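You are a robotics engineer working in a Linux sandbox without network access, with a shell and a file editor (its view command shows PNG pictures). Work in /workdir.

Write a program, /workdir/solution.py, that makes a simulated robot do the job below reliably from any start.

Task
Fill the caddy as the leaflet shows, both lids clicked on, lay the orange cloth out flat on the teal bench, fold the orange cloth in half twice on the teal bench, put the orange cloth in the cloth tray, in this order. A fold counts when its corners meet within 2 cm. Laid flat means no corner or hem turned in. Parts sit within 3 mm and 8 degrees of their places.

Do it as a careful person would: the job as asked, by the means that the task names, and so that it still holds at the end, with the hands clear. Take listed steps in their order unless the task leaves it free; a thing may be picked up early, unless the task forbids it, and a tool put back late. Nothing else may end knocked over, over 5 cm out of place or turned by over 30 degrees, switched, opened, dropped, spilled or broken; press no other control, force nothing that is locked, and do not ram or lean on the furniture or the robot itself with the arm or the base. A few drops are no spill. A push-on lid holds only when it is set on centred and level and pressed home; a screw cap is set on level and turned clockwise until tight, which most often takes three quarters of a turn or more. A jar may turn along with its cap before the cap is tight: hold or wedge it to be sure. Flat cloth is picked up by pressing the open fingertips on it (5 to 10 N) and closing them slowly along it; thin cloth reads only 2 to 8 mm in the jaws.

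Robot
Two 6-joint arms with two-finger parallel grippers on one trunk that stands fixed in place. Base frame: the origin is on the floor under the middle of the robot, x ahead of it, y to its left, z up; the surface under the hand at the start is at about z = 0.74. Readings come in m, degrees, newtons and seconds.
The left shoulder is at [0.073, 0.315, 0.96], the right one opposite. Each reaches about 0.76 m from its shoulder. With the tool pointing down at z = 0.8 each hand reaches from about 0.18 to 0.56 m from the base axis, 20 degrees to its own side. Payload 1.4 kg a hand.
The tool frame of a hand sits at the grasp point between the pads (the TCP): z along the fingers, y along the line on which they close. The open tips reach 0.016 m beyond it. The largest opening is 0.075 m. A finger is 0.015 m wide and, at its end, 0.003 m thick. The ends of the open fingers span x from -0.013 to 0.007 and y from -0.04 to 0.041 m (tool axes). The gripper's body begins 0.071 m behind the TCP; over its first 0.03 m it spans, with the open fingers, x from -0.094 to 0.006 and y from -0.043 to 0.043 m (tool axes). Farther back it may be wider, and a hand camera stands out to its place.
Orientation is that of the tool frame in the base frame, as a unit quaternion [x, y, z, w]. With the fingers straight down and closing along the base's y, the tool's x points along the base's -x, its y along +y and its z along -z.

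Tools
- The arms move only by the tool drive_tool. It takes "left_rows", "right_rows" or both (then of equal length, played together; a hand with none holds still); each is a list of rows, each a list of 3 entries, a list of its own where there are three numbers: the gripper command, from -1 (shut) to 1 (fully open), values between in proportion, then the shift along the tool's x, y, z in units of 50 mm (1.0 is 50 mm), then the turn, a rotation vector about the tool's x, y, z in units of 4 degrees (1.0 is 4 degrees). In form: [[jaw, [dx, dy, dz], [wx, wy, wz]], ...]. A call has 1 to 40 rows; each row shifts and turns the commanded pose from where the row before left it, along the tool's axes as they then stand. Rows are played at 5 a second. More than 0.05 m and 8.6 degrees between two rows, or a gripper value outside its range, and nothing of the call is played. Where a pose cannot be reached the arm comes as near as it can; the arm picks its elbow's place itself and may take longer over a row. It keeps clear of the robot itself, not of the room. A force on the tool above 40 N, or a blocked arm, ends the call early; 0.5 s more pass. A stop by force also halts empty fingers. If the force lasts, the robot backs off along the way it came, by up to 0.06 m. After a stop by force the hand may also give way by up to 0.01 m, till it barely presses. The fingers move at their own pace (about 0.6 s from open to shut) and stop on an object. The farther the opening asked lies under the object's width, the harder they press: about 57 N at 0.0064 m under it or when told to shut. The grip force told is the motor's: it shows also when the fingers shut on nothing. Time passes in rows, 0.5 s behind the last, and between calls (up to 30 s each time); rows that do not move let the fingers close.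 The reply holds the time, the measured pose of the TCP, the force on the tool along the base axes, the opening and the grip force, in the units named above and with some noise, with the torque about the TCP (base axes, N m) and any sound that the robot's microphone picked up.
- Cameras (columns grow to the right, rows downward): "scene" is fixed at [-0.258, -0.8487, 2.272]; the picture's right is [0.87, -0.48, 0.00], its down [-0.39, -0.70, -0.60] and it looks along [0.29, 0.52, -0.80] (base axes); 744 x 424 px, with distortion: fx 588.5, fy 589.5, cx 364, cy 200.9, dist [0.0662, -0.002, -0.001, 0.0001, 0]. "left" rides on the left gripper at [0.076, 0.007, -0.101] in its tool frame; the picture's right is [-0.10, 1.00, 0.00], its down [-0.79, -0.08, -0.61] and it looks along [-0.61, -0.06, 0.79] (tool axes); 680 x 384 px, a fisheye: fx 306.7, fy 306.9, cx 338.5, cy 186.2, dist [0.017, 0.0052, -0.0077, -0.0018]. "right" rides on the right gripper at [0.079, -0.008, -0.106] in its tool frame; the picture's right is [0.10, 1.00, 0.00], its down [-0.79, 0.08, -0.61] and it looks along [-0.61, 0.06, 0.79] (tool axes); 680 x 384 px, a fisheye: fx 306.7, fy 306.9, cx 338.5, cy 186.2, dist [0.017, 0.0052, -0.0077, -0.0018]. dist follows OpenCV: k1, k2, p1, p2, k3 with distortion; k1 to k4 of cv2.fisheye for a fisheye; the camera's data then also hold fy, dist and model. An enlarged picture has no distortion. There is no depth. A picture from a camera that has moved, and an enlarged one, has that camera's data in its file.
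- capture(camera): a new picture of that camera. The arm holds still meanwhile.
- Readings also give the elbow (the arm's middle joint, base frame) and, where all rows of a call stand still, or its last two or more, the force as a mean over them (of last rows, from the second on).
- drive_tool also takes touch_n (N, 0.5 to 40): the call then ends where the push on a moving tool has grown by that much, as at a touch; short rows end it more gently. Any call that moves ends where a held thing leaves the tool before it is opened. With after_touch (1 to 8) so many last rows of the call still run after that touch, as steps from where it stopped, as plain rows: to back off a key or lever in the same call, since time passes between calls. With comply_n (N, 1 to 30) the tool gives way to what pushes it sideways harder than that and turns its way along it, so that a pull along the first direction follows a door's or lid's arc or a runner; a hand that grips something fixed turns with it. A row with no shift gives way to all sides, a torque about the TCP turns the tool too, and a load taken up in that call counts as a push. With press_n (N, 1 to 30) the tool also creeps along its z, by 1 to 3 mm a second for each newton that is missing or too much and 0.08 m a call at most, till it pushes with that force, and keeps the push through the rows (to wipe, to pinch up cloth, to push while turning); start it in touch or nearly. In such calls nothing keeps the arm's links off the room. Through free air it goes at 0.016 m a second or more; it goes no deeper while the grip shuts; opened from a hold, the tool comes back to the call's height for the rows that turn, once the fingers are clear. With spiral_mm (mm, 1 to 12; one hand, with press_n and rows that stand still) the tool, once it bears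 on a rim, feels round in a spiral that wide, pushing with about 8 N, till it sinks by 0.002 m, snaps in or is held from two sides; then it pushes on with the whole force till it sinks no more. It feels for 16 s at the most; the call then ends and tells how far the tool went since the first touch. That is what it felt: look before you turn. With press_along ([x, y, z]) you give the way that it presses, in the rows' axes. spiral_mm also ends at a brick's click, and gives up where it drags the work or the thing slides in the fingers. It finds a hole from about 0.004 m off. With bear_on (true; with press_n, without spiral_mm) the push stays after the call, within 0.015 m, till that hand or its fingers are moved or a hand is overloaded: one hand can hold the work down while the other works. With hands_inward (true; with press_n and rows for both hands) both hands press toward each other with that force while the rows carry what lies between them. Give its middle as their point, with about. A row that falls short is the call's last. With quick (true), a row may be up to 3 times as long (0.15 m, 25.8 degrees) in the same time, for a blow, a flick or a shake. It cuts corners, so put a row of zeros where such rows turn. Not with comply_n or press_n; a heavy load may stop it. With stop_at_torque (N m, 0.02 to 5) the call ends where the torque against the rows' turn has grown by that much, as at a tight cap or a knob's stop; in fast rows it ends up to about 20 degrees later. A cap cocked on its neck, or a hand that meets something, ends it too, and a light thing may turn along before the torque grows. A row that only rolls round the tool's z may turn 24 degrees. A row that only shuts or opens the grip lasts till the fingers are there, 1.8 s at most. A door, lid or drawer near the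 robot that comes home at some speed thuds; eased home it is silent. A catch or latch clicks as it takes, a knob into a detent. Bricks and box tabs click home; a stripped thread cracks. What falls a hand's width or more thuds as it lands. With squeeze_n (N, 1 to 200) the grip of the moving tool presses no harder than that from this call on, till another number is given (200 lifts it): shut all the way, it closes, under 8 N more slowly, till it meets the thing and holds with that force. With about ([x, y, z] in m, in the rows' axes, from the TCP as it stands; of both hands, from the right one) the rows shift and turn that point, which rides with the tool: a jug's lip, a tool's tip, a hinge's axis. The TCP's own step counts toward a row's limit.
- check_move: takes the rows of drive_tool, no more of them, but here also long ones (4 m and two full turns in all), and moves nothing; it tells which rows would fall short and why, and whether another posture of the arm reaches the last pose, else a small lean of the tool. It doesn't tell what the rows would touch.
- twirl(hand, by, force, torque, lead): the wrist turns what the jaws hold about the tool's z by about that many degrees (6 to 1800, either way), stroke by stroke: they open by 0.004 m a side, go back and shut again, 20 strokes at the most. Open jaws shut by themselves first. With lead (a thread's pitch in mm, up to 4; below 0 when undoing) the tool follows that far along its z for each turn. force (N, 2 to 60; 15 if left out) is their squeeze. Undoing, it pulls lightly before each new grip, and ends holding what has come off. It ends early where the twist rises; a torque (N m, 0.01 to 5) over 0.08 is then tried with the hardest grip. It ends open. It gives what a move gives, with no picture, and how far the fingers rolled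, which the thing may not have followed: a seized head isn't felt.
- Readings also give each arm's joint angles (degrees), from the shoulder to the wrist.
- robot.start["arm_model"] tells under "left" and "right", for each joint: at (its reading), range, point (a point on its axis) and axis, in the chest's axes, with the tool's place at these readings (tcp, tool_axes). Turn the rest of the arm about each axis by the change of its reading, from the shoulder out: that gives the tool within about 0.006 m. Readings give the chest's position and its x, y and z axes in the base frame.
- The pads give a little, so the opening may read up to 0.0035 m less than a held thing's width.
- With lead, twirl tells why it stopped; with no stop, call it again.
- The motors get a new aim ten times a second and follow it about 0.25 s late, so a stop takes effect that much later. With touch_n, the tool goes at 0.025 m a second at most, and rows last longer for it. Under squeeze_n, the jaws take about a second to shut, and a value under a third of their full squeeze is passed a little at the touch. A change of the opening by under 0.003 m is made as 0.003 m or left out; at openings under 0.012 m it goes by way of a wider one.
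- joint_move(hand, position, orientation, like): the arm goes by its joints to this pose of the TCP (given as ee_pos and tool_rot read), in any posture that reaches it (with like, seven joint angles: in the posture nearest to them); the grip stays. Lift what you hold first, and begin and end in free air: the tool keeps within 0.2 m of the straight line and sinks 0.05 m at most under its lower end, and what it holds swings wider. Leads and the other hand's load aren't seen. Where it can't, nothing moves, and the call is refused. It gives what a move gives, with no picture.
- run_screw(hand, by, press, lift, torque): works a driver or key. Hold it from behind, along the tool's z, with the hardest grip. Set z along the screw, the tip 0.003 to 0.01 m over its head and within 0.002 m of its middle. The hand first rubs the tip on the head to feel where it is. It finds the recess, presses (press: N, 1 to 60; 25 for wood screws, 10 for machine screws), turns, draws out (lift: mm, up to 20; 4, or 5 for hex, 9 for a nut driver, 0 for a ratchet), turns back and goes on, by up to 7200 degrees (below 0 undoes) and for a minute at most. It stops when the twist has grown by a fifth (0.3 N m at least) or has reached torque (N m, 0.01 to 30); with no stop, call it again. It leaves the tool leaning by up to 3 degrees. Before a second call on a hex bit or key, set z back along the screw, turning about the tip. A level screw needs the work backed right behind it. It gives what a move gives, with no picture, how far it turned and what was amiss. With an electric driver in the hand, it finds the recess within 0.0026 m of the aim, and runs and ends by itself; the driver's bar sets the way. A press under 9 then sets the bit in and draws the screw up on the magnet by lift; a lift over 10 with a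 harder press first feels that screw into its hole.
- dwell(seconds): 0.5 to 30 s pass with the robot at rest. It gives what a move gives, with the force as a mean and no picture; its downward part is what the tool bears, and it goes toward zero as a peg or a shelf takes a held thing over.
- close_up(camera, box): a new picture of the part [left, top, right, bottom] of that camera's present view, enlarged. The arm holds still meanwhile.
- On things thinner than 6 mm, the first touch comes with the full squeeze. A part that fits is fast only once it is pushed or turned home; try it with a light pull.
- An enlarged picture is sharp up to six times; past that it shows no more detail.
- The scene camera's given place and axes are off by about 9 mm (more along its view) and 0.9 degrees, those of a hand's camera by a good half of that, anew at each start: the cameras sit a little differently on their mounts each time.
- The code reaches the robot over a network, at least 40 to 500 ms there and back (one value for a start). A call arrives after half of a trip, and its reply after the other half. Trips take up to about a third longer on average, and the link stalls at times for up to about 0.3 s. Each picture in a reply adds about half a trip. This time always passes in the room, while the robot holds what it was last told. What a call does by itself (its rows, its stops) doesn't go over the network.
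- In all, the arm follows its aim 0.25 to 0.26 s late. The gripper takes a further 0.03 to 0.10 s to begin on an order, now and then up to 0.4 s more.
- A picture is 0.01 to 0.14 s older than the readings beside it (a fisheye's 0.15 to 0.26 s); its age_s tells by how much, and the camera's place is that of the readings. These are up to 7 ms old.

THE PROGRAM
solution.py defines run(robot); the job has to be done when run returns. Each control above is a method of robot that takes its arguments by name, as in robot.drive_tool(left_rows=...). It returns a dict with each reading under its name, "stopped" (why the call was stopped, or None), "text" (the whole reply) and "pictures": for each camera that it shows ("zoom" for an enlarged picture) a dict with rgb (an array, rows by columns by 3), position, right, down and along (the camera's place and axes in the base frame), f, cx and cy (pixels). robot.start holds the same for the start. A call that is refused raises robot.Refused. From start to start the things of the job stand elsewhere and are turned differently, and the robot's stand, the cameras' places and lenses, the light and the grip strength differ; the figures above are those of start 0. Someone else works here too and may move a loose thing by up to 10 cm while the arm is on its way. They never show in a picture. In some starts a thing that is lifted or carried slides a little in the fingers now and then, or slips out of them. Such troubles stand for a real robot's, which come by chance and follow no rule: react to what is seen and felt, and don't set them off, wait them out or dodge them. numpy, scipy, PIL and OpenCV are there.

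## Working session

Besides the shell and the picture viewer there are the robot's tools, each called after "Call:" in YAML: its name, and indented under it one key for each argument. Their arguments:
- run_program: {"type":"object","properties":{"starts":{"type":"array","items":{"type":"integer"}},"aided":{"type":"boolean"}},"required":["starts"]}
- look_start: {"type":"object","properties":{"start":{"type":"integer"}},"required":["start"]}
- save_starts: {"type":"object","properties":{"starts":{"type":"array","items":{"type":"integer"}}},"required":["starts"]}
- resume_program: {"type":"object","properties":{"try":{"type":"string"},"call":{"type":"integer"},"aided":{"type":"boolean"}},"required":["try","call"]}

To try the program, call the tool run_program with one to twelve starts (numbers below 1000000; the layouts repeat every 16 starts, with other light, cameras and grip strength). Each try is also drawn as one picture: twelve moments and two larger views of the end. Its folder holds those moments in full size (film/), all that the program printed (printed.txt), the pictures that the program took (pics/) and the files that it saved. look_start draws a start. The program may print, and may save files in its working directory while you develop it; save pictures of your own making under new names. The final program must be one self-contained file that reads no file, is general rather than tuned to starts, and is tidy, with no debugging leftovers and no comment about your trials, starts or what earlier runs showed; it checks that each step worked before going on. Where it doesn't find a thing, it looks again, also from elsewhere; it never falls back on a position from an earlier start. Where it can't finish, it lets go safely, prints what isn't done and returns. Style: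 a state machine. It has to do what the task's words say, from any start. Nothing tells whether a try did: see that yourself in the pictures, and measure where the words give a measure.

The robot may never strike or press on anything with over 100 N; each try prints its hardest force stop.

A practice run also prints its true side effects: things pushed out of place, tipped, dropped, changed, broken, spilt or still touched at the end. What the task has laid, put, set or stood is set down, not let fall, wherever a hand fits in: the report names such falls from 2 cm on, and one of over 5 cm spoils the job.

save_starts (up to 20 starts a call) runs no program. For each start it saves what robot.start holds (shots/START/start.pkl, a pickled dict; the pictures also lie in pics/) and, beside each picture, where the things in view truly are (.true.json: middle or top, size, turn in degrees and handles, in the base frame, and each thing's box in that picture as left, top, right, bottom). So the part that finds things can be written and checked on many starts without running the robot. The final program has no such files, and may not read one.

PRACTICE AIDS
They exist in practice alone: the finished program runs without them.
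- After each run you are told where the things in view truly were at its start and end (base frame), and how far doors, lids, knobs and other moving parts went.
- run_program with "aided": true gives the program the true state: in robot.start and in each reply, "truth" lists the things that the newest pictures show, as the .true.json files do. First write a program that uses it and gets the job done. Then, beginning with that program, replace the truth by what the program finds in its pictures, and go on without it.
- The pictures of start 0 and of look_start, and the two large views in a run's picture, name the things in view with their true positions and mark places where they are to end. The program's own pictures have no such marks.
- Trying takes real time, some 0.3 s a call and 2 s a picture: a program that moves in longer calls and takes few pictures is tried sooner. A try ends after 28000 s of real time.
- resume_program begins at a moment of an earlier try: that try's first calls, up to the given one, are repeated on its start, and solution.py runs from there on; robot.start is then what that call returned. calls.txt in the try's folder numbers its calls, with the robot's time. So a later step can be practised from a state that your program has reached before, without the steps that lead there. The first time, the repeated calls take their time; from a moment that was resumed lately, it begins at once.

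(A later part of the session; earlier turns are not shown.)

```bash
cd /workdir; cat src/p1_arm.py
```

```text
# ---------------------------------------------------------------------- arms

JOINTS = [0, 1, 3, 4, 5, 6]
LIMIT_MARGIN = np.radians(3.0)
HAND_MASS_CENTRE = np.array([-0.04, 0.0, -0.12])
STIFFNESS = np.array([80.0, 80.0, 80.0, 10.0, 10.0, 10.0])
BACKMOST_SHOULDER = np.radians(-26)
LEAST_BEND = np.radians(15)
HAND_BALLS = np.array([(0, 0, 0), (-0.044, 0.035, -0.08), (-0.044, -0.035, -0.08), (-0.044, 0, -0.166),
                       (0.078, 0, -0.115)])
BALL_RADII = np.array([0.045, 0.055, 0.055, 0.065, 0.042, 0.07, 0.06, 0.06])
PLATFORM_EDGE = np.array([0.16, 0.87])


class Chain:
    """Kinematics of one arm: a turret, three parallel pitch joints and a two-axis wrist."""

    def __init__(self, model, chest):
        self.at = np.radians(model["at"])[JOINTS]
        self.low, self.high = np.radians(model["range"])[JOINTS].T
        self.points = np.array(model["point"])[JOINTS] + chest
        self.axes = unit(np.array(model["axis"])[JOINTS])
        self.tool = Pose(np.array(model["tcp"]) + chest, squared_up(np.array(model["tool_axes"]).T))
        self.wrist = self.points[5] + self.axes[5] * ((self.points[4] - self.points[5]) @ self.axes[5])
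        self.radial = cross(self.axes[1], UP)
        self.base = self.points[0]
        self.upper, self.fore = (self._in_plane(link) for link in np.diff(self.points[1:4], axis=0))
        self.low[1:3] = BACKMOST_SHOULDER, self.at[2] - np.angle(self.fore / self.upper) + LEAST_BEND

    def frames(self, q):
        """The tool's pose, and a point on and the direction of each joint's axis."""
        rot, shift, points, axes = np.eye(3), np.zeros(3), [], []
        for point, axis, angle in zip(self.points, self.axes, q - self.at):
            points.append(rot @ point + shift)
            axes.append(rot @ axis)
            step = turn(axis * angle)
            shift, rot = shift + rot @ (point - step @ point), rot @ step
        return Pose(rot @ self.tool.p + shift, rot @ self.tool.R), np.array(points), np.array(axes)

    def forward(self, q):
        return self.frames(q)[0]

    def jacobian(self, q, at=None):
        pose, points, axes = self.frames(q)
        return np.vstack([np.cross(axes, (pose.p if at is None else at) - points).T, axes.T])

    def _in_plane(self, v):
        return v[..., 2] + 1j * dot(v, self.radial)

    def links(self, q):
        """Where the elbow and the forearm's end are, for one or many sets of joint angles."""
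        swing, first, second = np.moveaxis(q - self.at, -1, 0)[:3]
        elbow = spun(self.axes[1], first, self.points[2] - self.points[1]) + self.points[1] - self.base
        end = spun(self.axes[1], first + second, self.points[3] - self.points[2]) + elbow
        return [self.base + spun(self.axes[0], swing, point) for point in (elbow, end)]

    def inverse(self, pose):
        """Elbow-up joint angles for one or many poses; beyond reach the elbow comes out straight."""
        pitch_axis, tool = self.axes[1], self.tool
        wrist = pose.p + pose.R @ to_local(tool, self.wrist) - self.base
        swing = angle_about(UP, self.radial, wrist)
        wrist, back, along = (spun(UP, -swing, v) for v in (wrist, pose.R[..., 0], pose.R[..., 2]))
        tilt_axis = np.sign(self.axes[4] @ cross(pitch_axis, tool.R[:, 2])) * unit(cross(pitch_axis, along))
        pitch = angle_about(pitch_axis, self.axes[4], tilt_axis)
        link, tool_back, tool_along, roll_axis = (spun(pitch_axis, pitch, v) for v in (
            self.points[3] - self.wrist, tool.R[:, 0], tool.R[:, 2], self.axes[5]))
        span = self._in_plane(self.base + wrist + link - self.points[1])
        cosine = (abs(self.upper) ** 2 + abs(span) ** 2 - abs(self.fore) ** 2) / (2 * abs(self.upper) * abs(span))
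        elbow = abs(self.upper) * span / abs(span) * np.exp(-1j * np.arccos(np.clip(cosine, -1, 1)))
        first, second = np.angle(elbow / self.upper), np.angle((span - elbow) / self.fore)
        tilt = angle_about(tilt_axis, tool_along, along)
        roll = angle_about(spun(tilt_axis, tilt, roll_axis), spun(tilt_axis, tilt, tool_back), back)
        q = self.at + np.stack([swing * self.axes[0][2], first, second - first, pitch - second, tilt, roll], -1)
        middle = (self.low + self.high) / 2
        return middle + wrapped(q - middle)

    def room(self, q):
        return np.minimum(q - self.low, self.high - q).min(-1)

    def refine(self, q, pose, spread=0.001):
        """Joint angles near q that fit a read pose."""
        for _ in range(2):
            now, jac = self.forward(q), self.jacobian(q)
            weight = 1 / vec([1e-4] * 3, [spread] * 3)
            miss = vec(pose.p - now.p, turn_of(pose.R @ now.R.T)) * weight
            jac = jac * weight[:, None]
            q = q + np.linalg.solve(jac.T @ jac + np.eye(6) / 0.001 ** 2, jac.T @ miss)
        return q


class Arm:
    """One arm: its readings, the pose it was last told, its friction and its calibration."""

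    def __init__(self, name, start):
        self.name = name
        self.chain = Chain(start["arm_model"][name], np.array(start["chest position"]))
        self.q = self.chain.at.copy()
        self.told = self.chain.tool
        self.jaw = self.width = start[name + "_width"]
        self.force = np.zeros(3)
        self.squeeze = 0.0
        self.drag = np.radians([[0.35, 1.1, 0.8, 0.8, 0.8, 0.8]]) * [[-1], [1]]
        self.way = np.zeros(6)
        self.astray = False
        self.errors = np.zeros(13)
        camera = Picture(start["pictures"][name]).pose
        self.mount = Pose(to_local(self.chain.tool, camera.p), self.chain.tool.R.T @ camera.R)

    def read(self, reply):
        name = self.name
        if name + "_ee_pos" not in reply:
            return
        pose = Pose(np.array(reply[name + "_ee_pos"]), Rotation.from_quat(reply[name + "_tool_rot"]).as_matrix())
        self.q = self.chain.refine(np.radians(reply[name + "_joint angles"])[JOINTS], pose)
        self.width = reply[name + "_width"]
        self.squeeze = reply[name + "_finger_force"]
        self.force = np.array(reply.get(name + "_mean force", reply[name + "_force"]))

    def error_basis(self, q, pose):
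        """How the joints' true angles depend on their errors: offsets, the elbow's sag and the turret's scale."""
        chain = self.chain
        lever = pose.p + pose.R @ HAND_MASS_CENTRE - chain.links(q)[0]
        basis = np.tile(np.eye(6, 8), q.shape[:-1] + (1, 1))
        basis[..., 2, 6] = dot(cross(lever, -UP), spun(chain.axes[0], q[..., 0] - chain.at[0], chain.axes[2]))
        basis[..., 0, 7] = q[..., 0]
        return basis

    def true_pose(self, q, errors):
        """The errors are eight of the joints, then the shift and the tilt of the arm's foot."""
        tool = self.chain.forward(q + self.error_basis(q, self.chain.forward(q)) @ errors[:8])
        foot, tilt = self.chain.base, turn(vec(errors[11:], 0))
        return Pose(foot + errors[8:11] + tilt @ (tool.p - foot), tilt @ tool.R)

    def error_jacobian(self, q):
        pose = self.chain.forward(q)
        swivel = np.cross(np.eye(3), pose.p - self.chain.base).T
        foot = np.block([[np.eye(3), swivel], [np.zeros((3, 3)), np.eye(3)]])
        return np.hstack([self.chain.jacobian(q) @ self.error_basis(q, pose), foot[:, :5]])

    @property
    def pose(self):
        return self.true_pose(self.q, self.errors)

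    def solve(self, pose):
        """The readings at which the tool truly has a pose, or each of many."""
        foot, tilt = self.chain.base, turn(vec(self.errors[11:], 0))
        pose = Pose(foot + (pose.p - foot - self.errors[8:11]) @ tilt, tilt.T @ pose.R)
        q = self.chain.inverse(pose)
        return q - self.error_basis(q, pose) @ self.errors[:8]

    def reaches(self, pose, margin=LIMIT_MARGIN):
        return self.chain.room(self.solve(pose)) >= margin

    def balls(self, pose):
        """The middles of balls that enclose hand and forearm."""
        elbow, end = (point[..., None, :] for point in self.chain.links(self.solve(pose)))
        return np.concatenate([carried(pose, HAND_BALLS), end + (elbow - end) * [[0], [0.25], [0.5]]], -2)

    def comfortable(self, pose, sag=0.0):
        """Whether poses are well in reach and, even if commanded that much lower, clear of the robot's platform."""
        beyond = np.maximum(self.balls(pose)[..., ::2] - PLATFORM_EDGE - [0, sag], 0)
        return self.reaches(pose, 2 * LIMIT_MARGIN) & np.all(norm(beyond) > BALL_RADII, -1)

    def joints_for(self, pose):
        if not self.reaches(pose, 0.0):
            raise Trouble(f"the {self.name} hand cannot reach {np.round(pose.p, 3)}")
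        return self.solve(pose)

    @property
    def lag(self):
        return self.chain.refine(self.chain.inverse(self.told), self.told) - self.q

    def commands(self, path, share=1.0):
        """Joint commands that lead each moving joint by its friction."""
        lead, before, out = self.lag.clip(*self.drag), self.q, []
        for q in path:
            moving = np.abs(q - before) > np.radians(0.025)
            way = np.sign(q - before)
            drag = np.where(way > 0, self.drag[1], self.drag[0])
            lead = np.where(moving, drag * share, lead)
            self.way = np.where(moving, way, self.way)
            before = np.where(moving, q, before)
            out.append(q + lead if self.chain.room(q + lead) > 0 else q)
        return out

    def effort(self, force, point):
        """The lead of the joints that makes a point of the tool push with a force."""
        at = to_world(self.chain.forward(self.q), point)
        return self.chain.jacobian(self.q, at)[:3].T @ force / STIFFNESS

    def learn(self, before):
        """Take the lag of the joints that have just slid as their friction."""
        lag = self.lag
        for joint, moved in enumerate(self.q - before):
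            if moved * self.way[joint] > np.radians(0.08) and abs(lag[joint]) < np.radians(3):
                side = int(moved > 0)
                gain = 0.8 if abs(moved) < np.radians(3) else 0.3
                self.drag[side, joint] += gain * (lag[joint] - self.drag[side, joint])
        self.drag.sort(axis=0)


class Motion:
    """Moves the arms in true coordinates and takes pictures."""

    def __init__(self, robot):
        self.robot = robot
        self.arms = {name: Arm(name, robot.start) for name in HANDS}
        self.reply = robot.start

    def call(self, control, **arguments):
        try:
            reply = getattr(self.robot, control)(**arguments)
        except self.robot.Refused as refusal:
            raise Trouble(f"{control} was refused: {refusal}") from refusal
        for arm in self.arms.values():
            arm.read(reply)
        self.reply = reply
        return reply

    def play(self, tracks, **options):
        """Play lists of (commanded pose, opening), one for each arm. True if all of it ran."""
        count = max(len(track) for track in tracks.values())
        tracks = {arm: [(arm.told, arm.jaw)] + track + track[-1:] * (count - len(track))
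                  for arm, track in tracks.items()}
        steps = {arm: [track[0]] for arm, track in tracks.items()}
        for i in range(count):
            pairs = {arm: track[i:i + 2] for arm, track in tracks.items()}
            size = max(max(norm(b.p - a.p) / 0.049, norm(turn_of(a.R.T @ b.R)) / np.radians(8.4))
                       for (a, _), (b, _) in pairs.values())
            parts = int(size) + 1
            for arm, ((a, _), (b, jaw)) in pairs.items():
                steps[arm] += [(between(a, b, (k + 1) / parts), jaw) for k in range(parts)]
        total = len(next(iter(steps.values()))) - 1
        return all(self._drive({arm: track[i:i + 41] for arm, track in steps.items()}, options)
                   for i in range(0, total, 40))

    def _drive(self, tracks, options):
        rows = {arm.name + "_rows": [[float(np.clip(2 * jaw / OPEN - 1, -1, 1)),
                                      (to_local(a, b.p) / 0.05).tolist(),
                                      (np.degrees(turn_of(a.R.T @ b.R)) / 4).tolist()]
                                     for (a, _), (b, jaw) in zip(track, track[1:])]
                for arm, track in tracks.items()}
        reply = self.call("drive_tool", **rows, **options)
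        cut = reply["stopped"] or "out of reach" in reply["text"]
        row = re.search(r"row (\d+)", reply["stopped"] or reply["text"]) if cut else None
        for arm, track in tracks.items():
            last = min(int(row.group(1)), len(track) - 1) if row else len(track) - 1
            arm.told, arm.jaw = track[last]
            now = arm.chain.forward(arm.q)
            if "now the measured one" in reply["text"]:
                arm.told = now
            elif "row's line" in reply["text"]:
                along = unit(arm.told.p - track[last - 1][0].p)
                arm.told = shifted(arm.told, along * ((now.p - arm.told.p) @ along))
            elif cut:
                arm.told = between(track[last - 1][0], arm.told, 0.5)
            arm.astray |= bool(cut) and "now the measured one" not in reply["text"]
        return not cut

    def follow(self, paths, jaws=None, share=1.0, rest=0, **options):
        """Take the arms through lists of joint readings, one a row."""
        tracks, befores = {}, {}
        for arm, path in paths.items():
            jaw = arm.jaw if jaws is None else jaws
            track = [(arm.chain.forward(q), jaw) for q in arm.commands(path, share)]
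            tracks[arm], befores[arm] = track + track[-1:] * rest, arm.q
        done = self.play(tracks, **options)
        if done and "press_n" not in options:
            for arm, before in befores.items():
                arm.learn(before)
        return done

    @staticmethod
    def paces(length, step):
        """Parts of a way, one a row, that start and end gently."""
        count = int(np.ceil(length / step)) or 1
        weights = np.minimum(np.minimum(np.arange(1, count + 3), np.arange(count + 2, 0, -1)), 3.0)
        if count < 3:
            weights = np.ones(count)
        return np.cumsum(weights) / weights.sum()

    def through(self, ways, step, **options):
        """Move at an even pace through lists of joint readings, equally many for each arm."""
        knots = {arm: np.array([arm.q, *way]) for arm, way in ways.items()}
        lengths = [np.maximum(norm(np.diff([arm.chain.forward(q).p for q in way], axis=0)),
                              0.25 * np.abs(np.diff(way, axis=0)).max(1)) for arm, way in knots.items()]
        marks = vec(0, np.cumsum(np.max(lengths, 0) + 1e-6))
        parts = self.paces(marks[-1], step) * marks[-1]
        return self.follow({arm: np.column_stack([np.interp(parts, marks, joint) for joint in way.T])
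                            for arm, way in knots.items()}, **options)

    def straight(self, goals, step=0.02, **options):
        """Move the tools along straight lines, cutting past what is out of reach on the way."""
        ways = {}
        for arm, goal in goals.items():
            poses = [between(arm.pose, goal, part) for part in np.arange(1, 8) / 8]
            way = np.array([arm.q, *map(arm.solve, poses), arm.joints_for(goal)])
            known = np.flatnonzero(vec(1, arm.chain.room(way[1:]) >= 0))
            ways[arm] = np.column_stack([np.interp(range(1, 9), known, joint) for joint in way[known].T])
        return self.through(ways, step, **options)

    def swing(self, goals, step=0.04, **options):
        """Move the tools by turning each joint evenly."""
        return self.through({arm: [arm.joints_for(goal)] for arm, goal in goals.items()}, step, **options)

    def settle(self, goals, within=0.0005, tries=5, point=np.zeros(3)):
        """Creep on until a point of each tool is where the goals have it."""
        for _ in range(tries):
            paths = {}
            for arm, goal in goals.items():
                now = arm.pose
                if (norm(to_world(now, point) - to_world(goal, point)) > within
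                        or norm(turn_of(goal.R @ now.R.T)) > np.radians(0.2) + within * 8):
                    paths[arm] = [arm.joints_for(goal)]
            if not paths or not self.follow(paths, share=0.95, rest=1):
                return

    def regain(self, arm):
        """In free air, make sure of the commanded pose after a call that was cut short."""
        if arm.astray:
            now = arm.chain.forward(arm.q)
            self.call("joint_move", hand=arm.name, position=now.p.tolist(),
                      orientation=Rotation.from_matrix(now.R).as_quat().tolist())
            arm.told, arm.astray = now, False

    def push(self, loads, point=(0, 0, TIP), rows=3, **options):
        """Lead each tool from where it stands so that a point of it presses with a force."""
        return self.play({arm: [(arm.chain.forward(arm.q + arm.lag + arm.effort(force, point) * share), arm.jaw)
                                for share in np.arange(1, rows + 1) / rows] for arm, force in loads.items()}, **options)

    def grip(self, arms, opening, rows=1, **options):
        """Open or shut the fingers, evenly over some rows."""
        return self.play({arm: [(arm.told, jaw) for jaw in np.linspace(arm.jaw, opening, rows + 1)[1:]]
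                          for arm in arms}, **options)

    def picture(self, camera, box=None):
        if box is None:
            return Picture(self.call("capture", camera=camera)["pictures"][camera])
        return Picture(self.call("close_up", camera=camera, box=[int(v) for v in box])["pictures"]["zoom"])
```

```bash
cd /workdir; cat src/p2_picture.py src/p3_survey.py
```

```text
# ------------------------------------------------------------------ pictures

HUES = {"red": (-12, 14), "orange": (17, 39), "yellow": (42, 68), "green": (100, 150),
        "teal": (155, 194), "blue": (200, 235)}
Outline = namedtuple("Outline", "points tangents inward")
Edges = namedtuple("Edges", "points misses slopes tried")


class Picture:
    """A picture with its lens and the pose of its camera."""

    def __init__(self, data):
        self.rgb = data["rgb"]
        self.pose = Pose(np.array(data["position"], float),
                         squared_up(np.array([data["right"], data["down"], data["along"]]).T))
        self.focal = np.array([data["f"], data.get("fy", data["f"])])
        self.centre = np.array([data["cx"], data["cy"]])
        self.fisheye = data.get("model") == "fisheye"
        self.dist = np.array(data.get("dist", np.zeros(4)), float)
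        self.size = np.array(self.rgb.shape[1::-1])
        self.zoom = self.focal[0] / 307
        smooth = cv2.GaussianBlur(self.rgb.astype(np.float32) / 255, (0, 0), 0.7)
        self.hue, self.saturation, self.value = cv2.split(cv2.cvtColor(smooth, cv2.COLOR_RGB2HSV))
        light = (self.rgb.astype(np.float32) / 255) ** 2.2
        self.light = cv2.GaussianBlur(light, (0, 0), 0.7) * (100 / np.percentile(light[::4, ::4, 1], 70))
        self.clear = np.zeros(self.rgb.shape[:2], np.uint8)
        self.clear[2:-2, 2:-2] = 1
        if self.fisheye:
            rows, columns = np.indices(self.clear.shape)
            self.clear[np.hypot(columns - self.centre[0], rows - self.centre[1]) > 1.06 * self.focal[0]] = 0

    def _bend(self, square):
        k = self.dist
        square = np.minimum(square, 2.1)
        return 1 + square * (k[0] + square * (k[1] + square * (k[2] + square * k[3])))

    def project(self, points):
        local = to_local(self.pose, points)
        flat, depth = local[..., :2], local[..., 2:]
        if self.fisheye:
            off = norm(flat)[..., None] + 1e-12
            angle = np.arctan2(off, depth)
            return flat / off * angle * self._bend(angle ** 2) * self.focal + self.centre
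        return flat / np.maximum(depth, 1e-3) * self.focal + self.centre

    def rays(self, pixels):
        flat = (np.asarray(pixels, float) - self.centre) / self.focal
        if not self.fisheye:
            return unit(np.concatenate([flat, np.ones_like(flat[..., :1])], -1)) @ self.pose.R.T
        angle = off = norm(flat)[..., None] + 1e-12
        for _ in range(5):
            angle = off / self._bend(angle ** 2)
        return np.concatenate([flat / off * np.sin(angle), np.cos(angle)], -1) @ self.pose.R.T

    def on_plane(self, pixels, z):
        rays = self.rays(pixels)
        return self.pose.p + rays * (z - self.pose.p[2]) / np.minimum(rays[..., 2:], -1e-3)

    def colour(self, name):
        """The mask of one colour."""
        if name == "dark":
            return (self.value < 0.42) & (self.saturation < 0.33)
        if name == "pale":
            return (self.value > 0.4) & (self.saturation < 0.25)
        low, high = HUES[name]
        floor = {"teal": 0.28, "orange": 0.55, "yellow": 0.5, "red": 0.45}.get(name, 0.38)
        return ((self.hue - low) % 360 < high - low) & (self.saturation > floor) & (self.value > 0.12)

    def mix(self, *weights):
        """A weighted sum of the channels, in linear light scaled to the picture's middle brightness."""
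        return self.light @ np.float32(weights)

    @staticmethod
    def read(image, pixels, outside=0.0):
        """An image's values at an array of pixels."""
        pixels = np.asarray(pixels, np.float32)
        grid = pixels if pixels.ndim == 3 else pixels.reshape(-1, 1, 2)
        values = cv2.remap(image.astype(np.float32), grid, None, cv2.INTER_LINEAR,
                           borderMode=cv2.BORDER_CONSTANT, borderValue=[outside] * 3)
        return values.reshape(pixels.shape[:-1] + image.shape[2:])

    def shape(self, points):
        """The mask of the convex body that these points span."""
        mask = np.zeros_like(self.clear)
        points = points[to_local(self.pose, points)[:, 2] > (-0.02 if self.fisheye else 0.005)]
        if len(points) > 2:
            pixels = np.rint(self.project(points).clip(-20000, 20000)).astype(np.int32)
            cv2.fillConvexPoly(mask, cv2.convexHull(pixels), 1)
        return mask

    def hide(self, points):
        self.clear[self.shape(points) > 0] = 0

    def edges(self, image, outline, reach, floor):
        """Find where an image rises on the way out across an outline; any change counts in a colour image."""
        points, tangents, inward = outline
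        at = self.project(points)
        along = unit(self.project(points + tangents * 1e-4) - at)
        out = along[:, ::-1] * [1, -1]
        out *= -np.sign(((self.project(points + inward * 1e-4) - at) * out).sum(1))[:, None]
        seen = np.all([self.read(self.clear, at + out * side) > 0.99 for side in (-2, 2)], 0) if len(at) else []
        if not np.any(seen):
            return Edges(np.zeros((0, 3)), np.zeros(0), np.zeros((0, 3)), 0)
        points, at, along, out = points[seen], at[seen], along[seen], out[seen]
        steps = np.arange(-reach - 3, reach + 3.01, 0.5)
        lines = at[:, None] + out[:, None] * steps[:, None]
        profile = sum(self.read(image, lines + along[:, None] * side) for side in (-1.5, 0, 1.5)) / 3
        rise = gaussian_filter1d(profile, 1.4, axis=1, order=1) * 2
        rise = (norm(rise) if rise.ndim == 3 else rise) * (self.read(self.clear, lines) > 0.99)
        peaks = (rise >= np.roll(rise, 1, 1)) & (rise >= np.roll(rise, -1, 1)) & (np.abs(steps) <= reach)
        best = (rise * peaks * np.exp(-0.5 * (steps / reach) ** 2)).argmax(1).clip(1, len(steps) - 2)
        rows = np.arange(len(at))
        before, peak, after = (rise[rows, best + k] for k in (-1, 0, 1))
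        found = peaks[rows, best] & (peak > floor) & (before != 0) & (after != 0)
        offset = steps[best] + 0.25 * (before - after) / np.minimum(before - 2 * peak + after, -1e-9)
        slopes = np.stack([((self.project(points + axis * 1e-5) - at) * out).sum(1) for axis in np.eye(3)], 1) / 1e-5
        return Edges(points[found], -offset[found], slopes[found], len(at))


def joined(outlines):
    return Outline(*map(np.vstack, zip(*outlines)))


def placed(pose, outline):
    return Outline(to_world(pose, outline.points), outline.tangents @ pose.R.T, outline.inward @ pose.R.T)


def segment(a, b, inward, spacing, spare=0.002):
    length = norm(b - a)
    parts = np.linspace(spare, length - spare, max(int(length / spacing), 2))[:, None] / length
    return Outline(a + (b - a) * parts, np.tile(unit(b - a), (len(parts), 1)), np.tile(inward, (len(parts), 1)))


def circle(centre, radius, count=32):
    angles = np.arange(count) * 2 * np.pi / count
    out = np.column_stack([np.cos(angles), np.sin(angles), np.zeros(count)])
    return Outline(centre + radius * out, np.cross(UP, out), -out)


def block(low, high, count=2):
    """A lattice of points that fills a box."""
    return np.array(list(itertools.product(*np.linspace(low, high, count).T)))


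def finger_points(opening, margin=0.0):
    """Points on each of the two fingers, in tool axes: slices of nine from the tip to the root."""
    slices = ((TIP + margin, -0.007, 0.003), (-0.012, -0.026, 0.008), (-0.03, -0.039, 0.015), (-0.05, -0.06, 0.024),
              (-0.071, -0.094, 0.026))
    points = np.vstack([np.unique(block([back - margin, -margin, z], [0.006 + margin, thick + margin, z], 3), axis=0)
                        for z, back, thick in slices]) + [0, opening / 2, 0]
    return points, points * [1, -1, 1]


def robust_step(misses, slopes, offset, information, scale, noise):
    """The change of parameters that best cancels the misses, given a prior; and the information after it."""
    step = np.zeros(len(offset))
    for widen in (4, 2, 1, 1, 1):
        weights = 1 / (1 + ((misses + slopes @ step) / (scale * widen)) ** 2) ** 2 / noise ** 2
        total = slopes.T @ (weights[:, None] * slopes) + information
        step = -np.linalg.solve(total, slopes.T @ (weights * misses) + information @ offset)
    return step, total


class Plan:
    """A grid over the bench, on which pictures are seen from above."""

    def __init__(self, low, high, cell):
        self.low, self.cell = np.array(low), cell
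        self.xy = np.stack(np.meshgrid(*(np.arange(a, b, cell) for a, b in zip(low, high)), indexing="ij"), -1)

    def pixels(self, picture, z):
        return picture.project(np.dstack([self.xy, np.full(self.xy.shape[:2], z)]))

    def view(self, picture, image, z):
        return picture.read(image * picture.clear, self.pixels(picture, z))

    def index(self, points):
        return (np.asarray(points)[..., :2] - self.low) / self.cell

    def place(self, index):
        return self.low + np.asarray(index) * self.cell


# ---------------------------------------------------- calibration and fixtures

Fixture = namedtuple("Fixture", "index half height colour contrast holes")
HOLES = {"dispenser": (0.004, 0.0638, 0.02275), "tube": (0.004, 0.0159, 0.01375),
         "dropper": (0.004, -0.024, 0.01575), "blower": (0.004, -0.0679, 0.01775)}
FIXTURES = {"caddy": Fixture(38, (0.037, 0.105), 0.026, "dark", (-0.3, 1.0, 0.0), list(HOLES.values())),
            "tray": Fixture(41, (0.1168, 0.1168), 0.023, "blue", (0.0, 1.0, -0.28), [])}
ARM_MEAN = vec(np.zeros(12), np.radians([3.0, -0.4]), np.zeros(5))
ARM_SPREAD = vec([0.005] * 3, np.radians([0.3] * 3), np.radians([0.4, 0.4, 0.9, 2.6, 1.4, 1.2, 3.5, 0.4]),
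                 [0.007, 0.004, 0.003], np.radians([0.3, 0.3]))
PICTURE_SPREAD = vec([0.0006] * 3, np.radians([0.15] * 3))
FIXTURE_SPREAD = vec(0.02, 0.02, 0.2)
REACHES = (9, 7, 5, 4, 3, 2, 1.5, 1.5)
SURPRISE = 50
BENCH = Plan((0.1, -0.75), (0.9, 0.9), 0.004)


def box_outline(fixture, eye):
    """The silhouette of a fixture, in its own axes, as seen from a point."""
    corners = [vec(a * fixture.half[0], b * fixture.half[1], 0) for a, b in ((1, 1), (-1, 1), (-1, -1), (1, -1))]
    outward = [towards(angle) for angle in (90, 180, 270, 0)]
    facing = [(eye - corner) @ out > 0 for corner, out in zip(corners, outward)]
    top, spare, parts = UP * fixture.height, 0.003 if fixture.holes else 0.015, []
    for i, corner in enumerate(corners):
        lift, inward = (0, UP) if facing[i] else (top, -outward[i])
        parts.append(segment(corner + lift, corners[(i + 1) % 4] + lift, inward, 0.005, spare))
        if fixture.holes and facing[i] != facing[i - 1]:
            parts.append(segment(corner, corner + top, -outward[i - 1 if facing[i] else i], 0.005))
    return joined(parts)


def finger_outline():
    """The silhouette of the open fingers from the hand's camera, in tool axes."""
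    pad = OPEN / 2
    corners = np.array([(-0.038, pad, -0.0297), (-0.0072, pad, TIP), (0.006, pad, TIP), (0.006, 0.0404, TIP),
                        (0.006, 0.0452, -0.012), (0.006, 0.0567, -0.0397)])
    inward = np.array([(1, 0, 0), (0, 0, -1), (0, 0, -1), (0, -1, 0), (0, -1, 0)], float)
    return joined([segment(a * mirror, b * mirror, way * mirror, 0.0015, 0.001)
                   for mirror in ([1, 1, 1], [1, -1, 1]) for a, b, way in zip(corners, corners[1:], inward)])


class Survey:
    """Joint estimate of how the arms and their cameras truly sit and of where caddy and tray stand.

    For each arm the state holds the camera's shift and turn on its mount and the errors of the joints;
    for each fixture it holds x, y and yaw.
    """

    def __init__(self, arms):
        self.first = {arm: 19 * i for i, arm in enumerate(arms)}
        self.state = vec(ARM_MEAN, ARM_MEAN, np.zeros(6))
        self.spread = np.diag(vec(ARM_SPREAD, ARM_SPREAD, FIXTURE_SPREAD, FIXTURE_SPREAD) ** 2)
        self.known = set()
        self._share()

    def pose_of(self, name, state=None):
        x, y, yaw = (self.state if state is None else state)[FIXTURES[name].index:][:3]
        return Pose(vec(x, y, BENCH_Z), turn(UP * yaw))

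    def loosen(self, name, share):
        """Allow for a fixture having been nudged."""
        part = slice(FIXTURES[name].index, FIXTURES[name].index + 3)
        self.spread[part, part] += np.diag((FIXTURE_SPREAD * share) ** 2)

    def _aim(self, picture, state):
        """Give a picture the poses of its tool and its camera; the last six values are its own error."""
        arm, own = picture.arm, state[self.first[picture.arm]:][:19]
        tool = arm.true_pose(picture.q, own[6:])
        picture.tool = Pose(tool.p + state[-6:-3], turn(state[-3:]) @ tool.R)
        picture.pose = Pose(to_world(picture.tool, picture.mount.p + own[:3]),
                            picture.tool.R @ turn(own[3:6]) @ picture.mount.R)

    def adopt(self, picture, arm):
        """Pose a fresh picture by the calibration and mask the gripper in it."""
        read = arm.chain.forward(arm.q)
        picture.arm, picture.q = arm, arm.q
        picture.mount = Pose(to_local(read, picture.pose.p), read.R.T @ picture.pose.R)
        self._aim(picture, vec(self.state, np.zeros(6)))
        picture.unmasked, picture.opening = picture.clear, arm.width
        self._mask(picture)
        return picture

    def _mask(self, picture):
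        picture.clear = picture.unmasked.copy()
        doubt = np.sqrt(np.diag(self.spread)[self.first[picture.arm]:][:3].mean())
        for points in finger_points(picture.opening, 0.001 + doubt):
            for part in (points[:18], points[9:]):
                picture.hide(to_world(picture.tool, part))
        picture.hide(to_world(picture.tool, block([-0.1, -0.06, -0.13], [0.007, 0.06, -0.062 + doubt], 6)))

    def _slopes(self, picture, edges, name, state):
        """How the edges' misses depend on the state."""
        arm, first, g = picture.arm, self.first[picture.arm], edges.slopes
        slopes = np.zeros((len(g), len(state)))
        swivel = np.cross(edges.points - picture.pose.p, g)
        slopes[:, first:first + 6] = -np.hstack([g @ picture.tool.R, swivel @ picture.tool.R])
        if name is not None:
            twist = -np.hstack([g, np.cross(edges.points - picture.tool.p, g)])
            slopes[:, first + 6:first + 19] = twist @ arm.error_jacobian(picture.q)
            slopes[:, -6:] = twist
            index = FIXTURES[name].index
            slopes[:, index:index + 2] = g[:, :2]
            slopes[:, index + 2] = np.cross(edges.points - self.pose_of(name, state).p, g)[:, 2]
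        return slopes

    def _prior(self):
        return vec(self.state, np.zeros(6)), block_diag(np.linalg.inv(self.spread), np.diag(PICTURE_SPREAD ** -2))

    def _accept(self, picture, state, information):
        self.state, self.spread = state[:-6], np.linalg.inv(information)[:-6, :-6]
        self._aim(picture, state)
        self._share()

    def _share(self):
        for arm, first in self.first.items():
            arm.errors = self.state[first + 6:first + 19]

    def observe_fingers(self, picture):
        """Refine a camera's place on its mount by the open fingers. False if they were not made out."""
        mean, information = self._prior()
        state, green, picture.clear = mean.copy(), picture.mix(0, 1, 0), picture.unmasked
        for reach in (40, 25, 15, 9, 5, 3, 2, 1.5):
            self._aim(picture, state)
            edges = picture.edges(green, placed(picture.tool, finger_outline()), reach, 3)
            slopes = self._slopes(picture, edges, None, state)
            step, total = robust_step(edges.misses, slopes, state - mean, information, reach / 3, 0.4 * reach)
            state += step
        found = np.sum(np.abs(edges.misses + slopes @ step) < 0.6) > 0.75 * len(finger_outline().points)
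        self._accept(picture, *((state, total) if found else (mean, information)))
        self._mask(picture)
        return found

    def match(self, picture, name):
        """Where a fixture's footprint matches a picture best, as x, y and yaw."""
        fixture = FIXTURES[name]
        inside = picture.colour(fixture.colour).astype(np.float32)
        body, teal = (BENCH.view(picture, image, BENCH_Z + fixture.height / 2)
                      for image in (inside, picture.colour("teal")))
        size = int((np.hypot(*fixture.half) + 0.04) / BENCH.cell)
        grid = np.moveaxis(np.indices((2 * size + 1,) * 2) - size, 0, -1) * BENCH.cell
        best = (-np.inf, None)
        for yaw in np.radians(np.arange(-90, 90, 3) if fixture.holes else np.arange(-45, 45, 3)):
            beyond = (np.abs(grid @ turn(UP * yaw)[:2, :2]) - fixture.half).max(-1)
            core, rim = np.float32(beyond < 0), np.float32((beyond > 0.004) & (beyond < 0.03))
            core, rim = core / core.sum(), rim / rim.sum()
            score = (cv2.filter2D(body, -1, core - rim, borderType=cv2.BORDER_CONSTANT)
                     + cv2.filter2D(teal, -1, 0.7 * rim - core, borderType=cv2.BORDER_CONSTANT))
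            cell = np.unravel_index(score.argmax(), score.shape)
            if score[cell] > best[0]:
                best = score[cell], vec(BENCH.place(cell), yaw)
        return best[1] if best[0] > 0.6 else None

    def _fit(self, picture, name, mean, information, start, reaches):
        """Fit the state to a fixture's edges; gives the share of the edges that agree, state and information."""
        fixture, state = FIXTURES[name], start.copy()
        contrast, green = picture.mix(*fixture.contrast), picture.mix(0, 1, 0)
        for reach in reaches:
            self._aim(picture, state)
            pose = self.pose_of(name, state)
            outline = box_outline(fixture, to_local(pose, picture.pose.p))
            found = [picture.edges(contrast, placed(pose, outline), reach * picture.zoom, 1.5)]
            if fixture.holes and reach < 6:
                rims = joined([circle(vec(x, y, fixture.height), radius) for x, y, radius in fixture.holes])
                found.append(picture.edges(green, placed(pose, rims), reach * picture.zoom, 1.0))
            misses = np.hstack([edges.misses for edges in found]) / picture.zoom
            slopes = np.vstack([self._slopes(picture, edges, name, state) for edges in found]) / picture.zoom
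            step, total = robust_step(misses, slopes, state - mean, information, reach / 3, 0.25 * reach)
            state += step
        agree = np.sum(np.abs(misses + slopes @ step) < 0.6)
        if (state - mean) @ information @ (state - mean) > SURPRISE:
            agree = 0
        return agree / max(sum(edges.tried for edges in found), 110), state, total

    def observe(self, picture, name, search=True):
        """Refine the state by a fixture that a picture shows. False if it was not made out."""
        before, fits = (picture.tool, picture.pose), []
        if name in self.known:
            mean, information = self._prior()
            fits.append(self._fit(picture, name, mean, information, mean, REACHES))
            picture.tool, picture.pose = before
        place = self.match(picture, name) if search and not (fits and fits[0][0] > 0.8) else None
        if place is not None:
            period = 2 * np.pi if FIXTURES[name].holes else np.pi / 2
            for yaw in np.arange(place[2], place[2] + period - 0.1, np.pi):
                yaw += period * np.round((self.state[FIXTURES[name].index + 2] - yaw) / period)
                fits.append(self._refit(picture, name, vec(place[:2], yaw)))
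            picture.tool, picture.pose = before
        share, state, information = max(fits, key=lambda fit: fit[0], default=(0, None, None))
        if share < (0.65 if name in self.known else 0.8):
            return False
        self._accept(picture, state, information)
        self.known.add(name)
        return True

    def _refit(self, picture, name, place):
        """Fit from a place found anew: as the calibration's error if that explains it, else as a move."""
        part = slice(FIXTURES[name].index, FIXTURES[name].index + 3)
        mean, information = self._prior()
        free_mean, free = mean.copy(), self.spread.copy()
        free_mean[part], free[part, :], free[:, part] = place, 0, 0
        free[part, part] = np.diag(FIXTURE_SPREAD ** 2)
        free_information = information.copy()
        free_information[:-6, :-6] = np.linalg.inv(free)
        _, state, total = moved = self._fit(picture, name, free_mean, free_information, free_mean, REACHES)
        if name not in self.known:
            return moved
        state = state - np.linalg.solve(total - free_information + information,
                                        information @ (state - mean) - free_information @ (state - free_mean))
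        if (state - mean) @ information @ (state - mean) > SURPRISE:
            return moved
        return self._fit(picture, name, mean, information, state, REACHES[2:])
```

```bash
cd /workdir; cat src/p4_hands.py src/dbg.py src/x0.py
```

```text
# ------------------------------------------------------------ looking and going

CRUISE = 0.95
VIEWS = ((0, 0, 0, 0.36), (-50, 10, 15, 0.30), (45, 25, -15, 0.33), (-20, 35, 0, 0.40), (25, -8, 20, 0.30),
         (-75, 0, -15, 0.33), (70, 5, 10, 0.32))


class Hands(Motion):
    """Motion that is guided by the hand cameras."""

    def __init__(self, robot):
        super().__init__(robot)
        self.survey = Survey(self.arms.values())
        self.left, self.right = self.arms["left"], self.arms["right"]
        self.own = {self.left: "caddy", self.right: "tray"}

    def look(self, arm, box=None, fixtures=(), search=False):
        """A posed picture; the named fixtures in it refine the calibration."""
        picture = self.survey.adopt(self.picture(arm.name, box), arm)
        picture.shows = [name for name in fixtures if self.survey.observe(picture, name, search)]
        return picture

    @staticmethod
    def viewing(arm, target, rot, distance, down=17.0, aside=0.0):
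        """The tool's pose from which a target shows at these angles from the fingers' direction."""
        sight = unit(vec(-np.tan(np.radians(down)), np.tan(np.radians(aside)), 1))
        return Pose(target - rot @ (sight * distance + arm.mount.p), rot)

    @staticmethod
    def bearing(arm, point):
        return heading(point - arm.chain.base)

    def raised(self, arm, pose, height):
        """A reachable pose at least this high, over or else behind the given one."""
        lifted = shifted(pose, UP * max(height - pose.p[2], 0))
        yaw = self.bearing(arm, pose.p)
        for back, lean in itertools.product((0, 0.03, 0.06, 0.1, 0.15), (0, 8, 16, 25)):
            goal = Pose(lifted.p - towards(yaw) * back, turn(towards(yaw - 90) * np.radians(lean)) @ pose.R)
            if arm.reaches(goal):
                return goal
        raise Trouble(f"the {arm.name} hand has no room above {np.round(pose.p, 3)}")

    def travel(self, goals, height=CRUISE, **options):
        """Go up, across and down to the goals."""
        ups = {arm: self.raised(arm, arm.pose, height) for arm in goals if arm.pose.p[2] < height - 0.02}
        overs = {arm: self.raised(arm, goal, height) for arm, goal in goals.items()}
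        low = any(goal.p[2] < height for goal in goals.values())
        if not ((not ups or self.straight(ups, 0.025)) and self.swing(overs, **({} if low else options))
                and (not low or self.straight(goals, 0.025, **options))):
            raise Trouble(f"a move was stopped: {self.reply['stopped']}")

    def park(self, *arms):
        """Take hands back to their own side, high over the bench's front edge."""
        goals = {}
        for arm in arms:
            yaw = np.sign(arm.chain.base[1]) * 25
            goals[arm] = Pose(vec(arm.chain.base[:2], 1.0) + towards(yaw) * 0.24, pointing(yaw))
        self.travel(goals, jaws=OPEN)

    def find_fixtures(self):
        """Look about until each hand has seen its own fingers and, roughly, the fixture on its side."""
        blind, places = set(self.own), {}
        for aside, out, yaw in ((0, 0.22, 0), (0.1, 0.22, 25), (-0.1, 0.22, -25), (0, 0.3, 0), (0.1, 0.27, -40),
                                (-0.1, 0.27, 40), (0, 0.18, 50), (0, 0.18, -50)):
            arms = [arm for arm in self.own if arm in blind or arm not in places]
            if not arms:
                break
            self.travel({arm: Pose(vec(arm.chain.base[:2] + [out, aside], 1.0), pointing(yaw, 8)) for arm in arms},
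                        jaws=OPEN, rest=1)
            for arm in arms:
                picture = self.look(arm)
                if arm in blind and self.survey.observe_fingers(picture):
                    blind.remove(arm)
                place = self.survey.match(picture, self.own[arm])
                if place is not None:
                    places[arm] = vec(place[:2], BENCH_Z)
        if len(places) < len(self.own):
            raise Trouble("the caddy or the tray was not found")
        return places

    def fixture_view(self, arm, target, swing, lean, roll, distance):
        tray, yaw = self.own[arm] == "tray", self.bearing(arm, target) + swing * np.sign(arm.chain.base[1])
        for more, farther, down in itertools.product((0, 10, 20), (0, 0.04, -0.03), (19, 25)):
            rot = turn(towards(yaw) * np.radians(roll)) @ pointing(yaw, lean + more)
            goal = self.viewing(arm, target, rot, distance + farther + 0.04 * tray, down + 6 * tray)
            if goal.p[2] > 0.9 and arm.comfortable(goal):
                return goal
        return None

    def calibrate(self):
        """Look at the fixtures from many sides, which tells how the arms truly stand."""
        places, seen = self.find_fixtures(), dict.fromkeys(self.own, 0)
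        for view in VIEWS * 2:
            goals = {arm: self.fixture_view(arm, places[arm], *view) for arm in self.own if seen[arm] < 6}
            goals = {arm: goal for arm, goal in goals.items() if goal is not None}
            if goals:
                self.travel(goals, 0.9, rest=1)
            for arm in goals:
                if self.look(arm, fixtures=[self.own[arm]], search=True).shows:
                    places[arm] = self.survey.pose_of(self.own[arm]).p
                    seen[arm] += 1
        if min(seen.values()) < 3:
            raise Trouble("the caddy or the tray was not seen clearly")
        for arm, other in ((self.left, self.right), (self.right, self.left)):
            self.park(other)
            self.look_across(arm, self.own[other])
        self.park(self.right)

    def look_across(self, arm, name):
        """Look at the other hand's fixture, which ties the two arms' calibrations together."""
        target, side = self.survey.pose_of(name).p, np.sign(arm.chain.base[1])
        for spot in ((0.33, 0.02 * side), (0.42, 0.08 * side), (0.25, 0.0)):
            yaw = heading(target - vec(spot, 0))
            goal = Pose(vec(spot, 1.02), pointing(yaw, 25))
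            if arm.comfortable(goal):
                self.travel({arm: goal}, rest=1)
                if self.look(arm, fixtures=[name], search=True).shows:
                    return


import pickle as _pk, time as _tm, os as _os, traceback as _tb
LOG = []
def log(*a):
    LOG.append(a)
def say(*a):
    LOG.append(('say', ' '.join(np.array2string(x, precision=4, suppress_small=True, max_line_width=200) if isinstance(x, np.ndarray) else (f'{x:.4f}' if isinstance(x, float) else str(x)) for x in a)))
def dump():
    _pk.dump(LOG, open('log.pkl', 'wb'))
    open('say.txt', 'w').write('\n'.join(e[1] for e in LOG if e[0] == 'say')+'\n')
_call = Motion.call
def _logged(self, control, **arguments):
    r = _call(self, control, **arguments)
    self.calls = getattr(self, 'calls', 0) + 1
    if r.get('truth'): self.truth = {**getattr(self,'truth',{}), **{t['name']: t for t in r['truth'] if 'centre' in t or 'bench' in t['name']}}
    LOG.append(('call', self.calls, control, arguments, r))
    return r
Motion.call = _logged
_look = Hands.look
def _looked(self, arm, *a, **k):
    p = _look(self, arm, *a, **k)
    LOG.append(('look', self.calls, arm.name, tuple(p.pose), tuple(p.tool), p.opening, self.survey.state.copy()))
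    return p
Hands.look = _looked
def truth(m, name):
    return {**{t['name']: t for t in m.robot.start.get('truth', []) if 'centre' in t or 'bench' in t['name']}, **getattr(m, 'truth', {})}[name]
def gauge(m):
    if 'centre' not in truth(m,'cloth tray'): m.truth['cloth tray']['centre']=m.truth['cloth tray']['top']
    return vec((m.survey.pose_of('caddy').p[:2] - truth(m, 'cleaning caddy')['centre'][:2] + m.survey.pose_of('tray').p[:2] - truth(m, 'cloth tray')['centre'][:2]) / 2, 0)
class _P(_pk.Pickler):
    def persistent_id(self, o):
        if o is _ROBOT[0]: return 'robot'
        if isinstance(o, type) and globals().get(o.__name__) is o and o.__module__ == __name__: return 'class:' + o.__name__
class _U(_pk.Unpickler):
    def persistent_load(self, i): return _ROBOT[0] if i == 'robot' else globals()[i[6:]]
_ROBOT = [None]
def checkpoint(m, obj=None, tag=''):
    say('checkpoint', m.calls, tag, 't=%.0f' % m.reply.get('time_s',0))
    reply, m.reply = m.reply, {k: v for k, v in m.reply.items() if k != 'pictures'}
    _P(open('ck%d.pkl' % m.calls, 'wb')).dump(obj or m); m.reply = reply
def restore(path):
    o = _U(open(path, 'rb')).load(); m = getattr(o, 'hands', o)
    for a in m.arms.values(): a.__dict__.setdefault('astray', False); a.chain=Chain(_ROBOT[0].start['arm_model'][a.name], np.array(_ROBOT[0].start['chest position'])) if not hasattr(a.chain,'upper') and 'FAKE' in globals() else a.chain
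    return o
def guarded(robot, work):
    _ROBOT[0] = robot
    try: work(robot)
    except Exception as e: say("EXC",repr(e),[(f.name,f.lineno) for f in _tb.extract_tb(e.__traceback__)][1:]); print("EXC",repr(e)[:150])
    finally: dump()
def run(robot): guarded(robot, work)
def corners(m): return np.array(truth(m,'orange cloth')['own_corners'])+gauge(m)
def tell(m,tag):
    t=truth(m,'orange cloth'); say(tag,m.calls,'open',t['lies_open'],'top',t['top_z'],str((corners(m)*1e3).round().astype(int).tolist()))
def tipped(p,yaw,lean):
    R=pointing(yaw,lean); return Pose(p-R@vec(.006*min(lean/10,1),0,TIP),R)
def reach(arm,p,yaw,least=0):
    for lean in range(least,90,5):
        if arm.solve(tipped(p,yaw,lean)) is not None and arm.solve(tipped(p+towards(yaw)*.02,yaw,lean)) is not None: return tipped(p,yaw,lean)
    raise Trouble(f'no reach {p} {yaw}')
def pinch(m,pts,opening=.03,force=6,rows=8):
    goals={a:reach(a,vec(p[:2],BENCH_Z+.001),yaw) for a,(p,yaw) in pts.items()}
    m.travel({a:shifted(g,UP*.04) for a,g in goals.items()},height=.86,jaws=opening)
    m.straight(goals,.008,rest=1); m.settle(goals,.0015,2)
    ok=m.push({a:-UP*force for a in goals},[opening]*4+list(np.linspace(opening,0,rows+1)[1:])+[0]*2)
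    if not ok: say('cut',m.reply['stopped'],[a.width for a in goals]); m.push({a:-UP*force for a in goals},[0]*5)
    for a,g in goals.items(): say('pinch',a.name,m.calls,'w %.1f'%(a.width*1e3),'miss',((a.pose.p-g.p)*1e3).round(1))
    return goals
def overview(m,arm,target,yaw=None):
    yaw=m.bearing(arm,target) if yaw is None else yaw
    for lean in (0,5,10,15,20,25):
        g=m.viewing(arm,target,pointing(yaw,lean),.42,down=20)
        if arm.solve(g) is not None: break
    m.travel({arm:g},rest=1,jaws=OPEN); return m.look(arm)
def path(m,ways,step=.015,**o):
    for k in range(len(next(iter(ways.values())))):
        assert m.straight({a:w[k] for a,w in ways.items()},step,**o), m.reply['text'][-600:]
def stance(arm):
    R=arm.pose.R; yaw=heading(cross(R[:,1],UP)); lean=np.degrees(np.arctan2(R[:,2]@towards(yaw),-R[2,2]))
    return to_world(arm.pose,vec(.006*np.clip(lean/10,0,1),0,TIP)),yaw,lean
def sweep(m,ways,step=.015,least=0,**o):
    """ways: {arm:[(tip,yaw),...]}"""
    knots={a:np.array([vec(*stance(a)[:2])]+[vec(*w) for w in way]) for a,way in ways.items()}
    lengths=np.max([norm(np.diff(k,axis=0)*[1,1,1,.004]) for k in knots.values()],0)+1e-6
    at=vec(0,np.cumsum(lengths)); parts=m.paces([at[-1]],step)*at[-1]; paths={}
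    for a,k in knots.items():
        rows=np.column_stack([np.interp(parts,at,c) for c in k.T])
        need=[next((l for l in range(least,100,3) if a.solve(tipped(r[:3],r[3],l)) is not None),None) for r in rows]
        if None in need: raise Trouble(f'no reach {a.name} {rows[need.index(None)]}')
        need=vec(stance(a)[2],need); i=np.arange(len(need)); leans=(need[None]-3*np.abs(i[:,None]-i[None])).max(1)[1:]
        paths[a]=[a.joints_for(tipped(r[:3],r[3],l)) for r,l in zip(rows,leans)]
    ok=m.follow(paths,**o)
    if not ok: say('sweep cut',m.reply['stopped'],m.reply['text'][-300:])
    return ok
```

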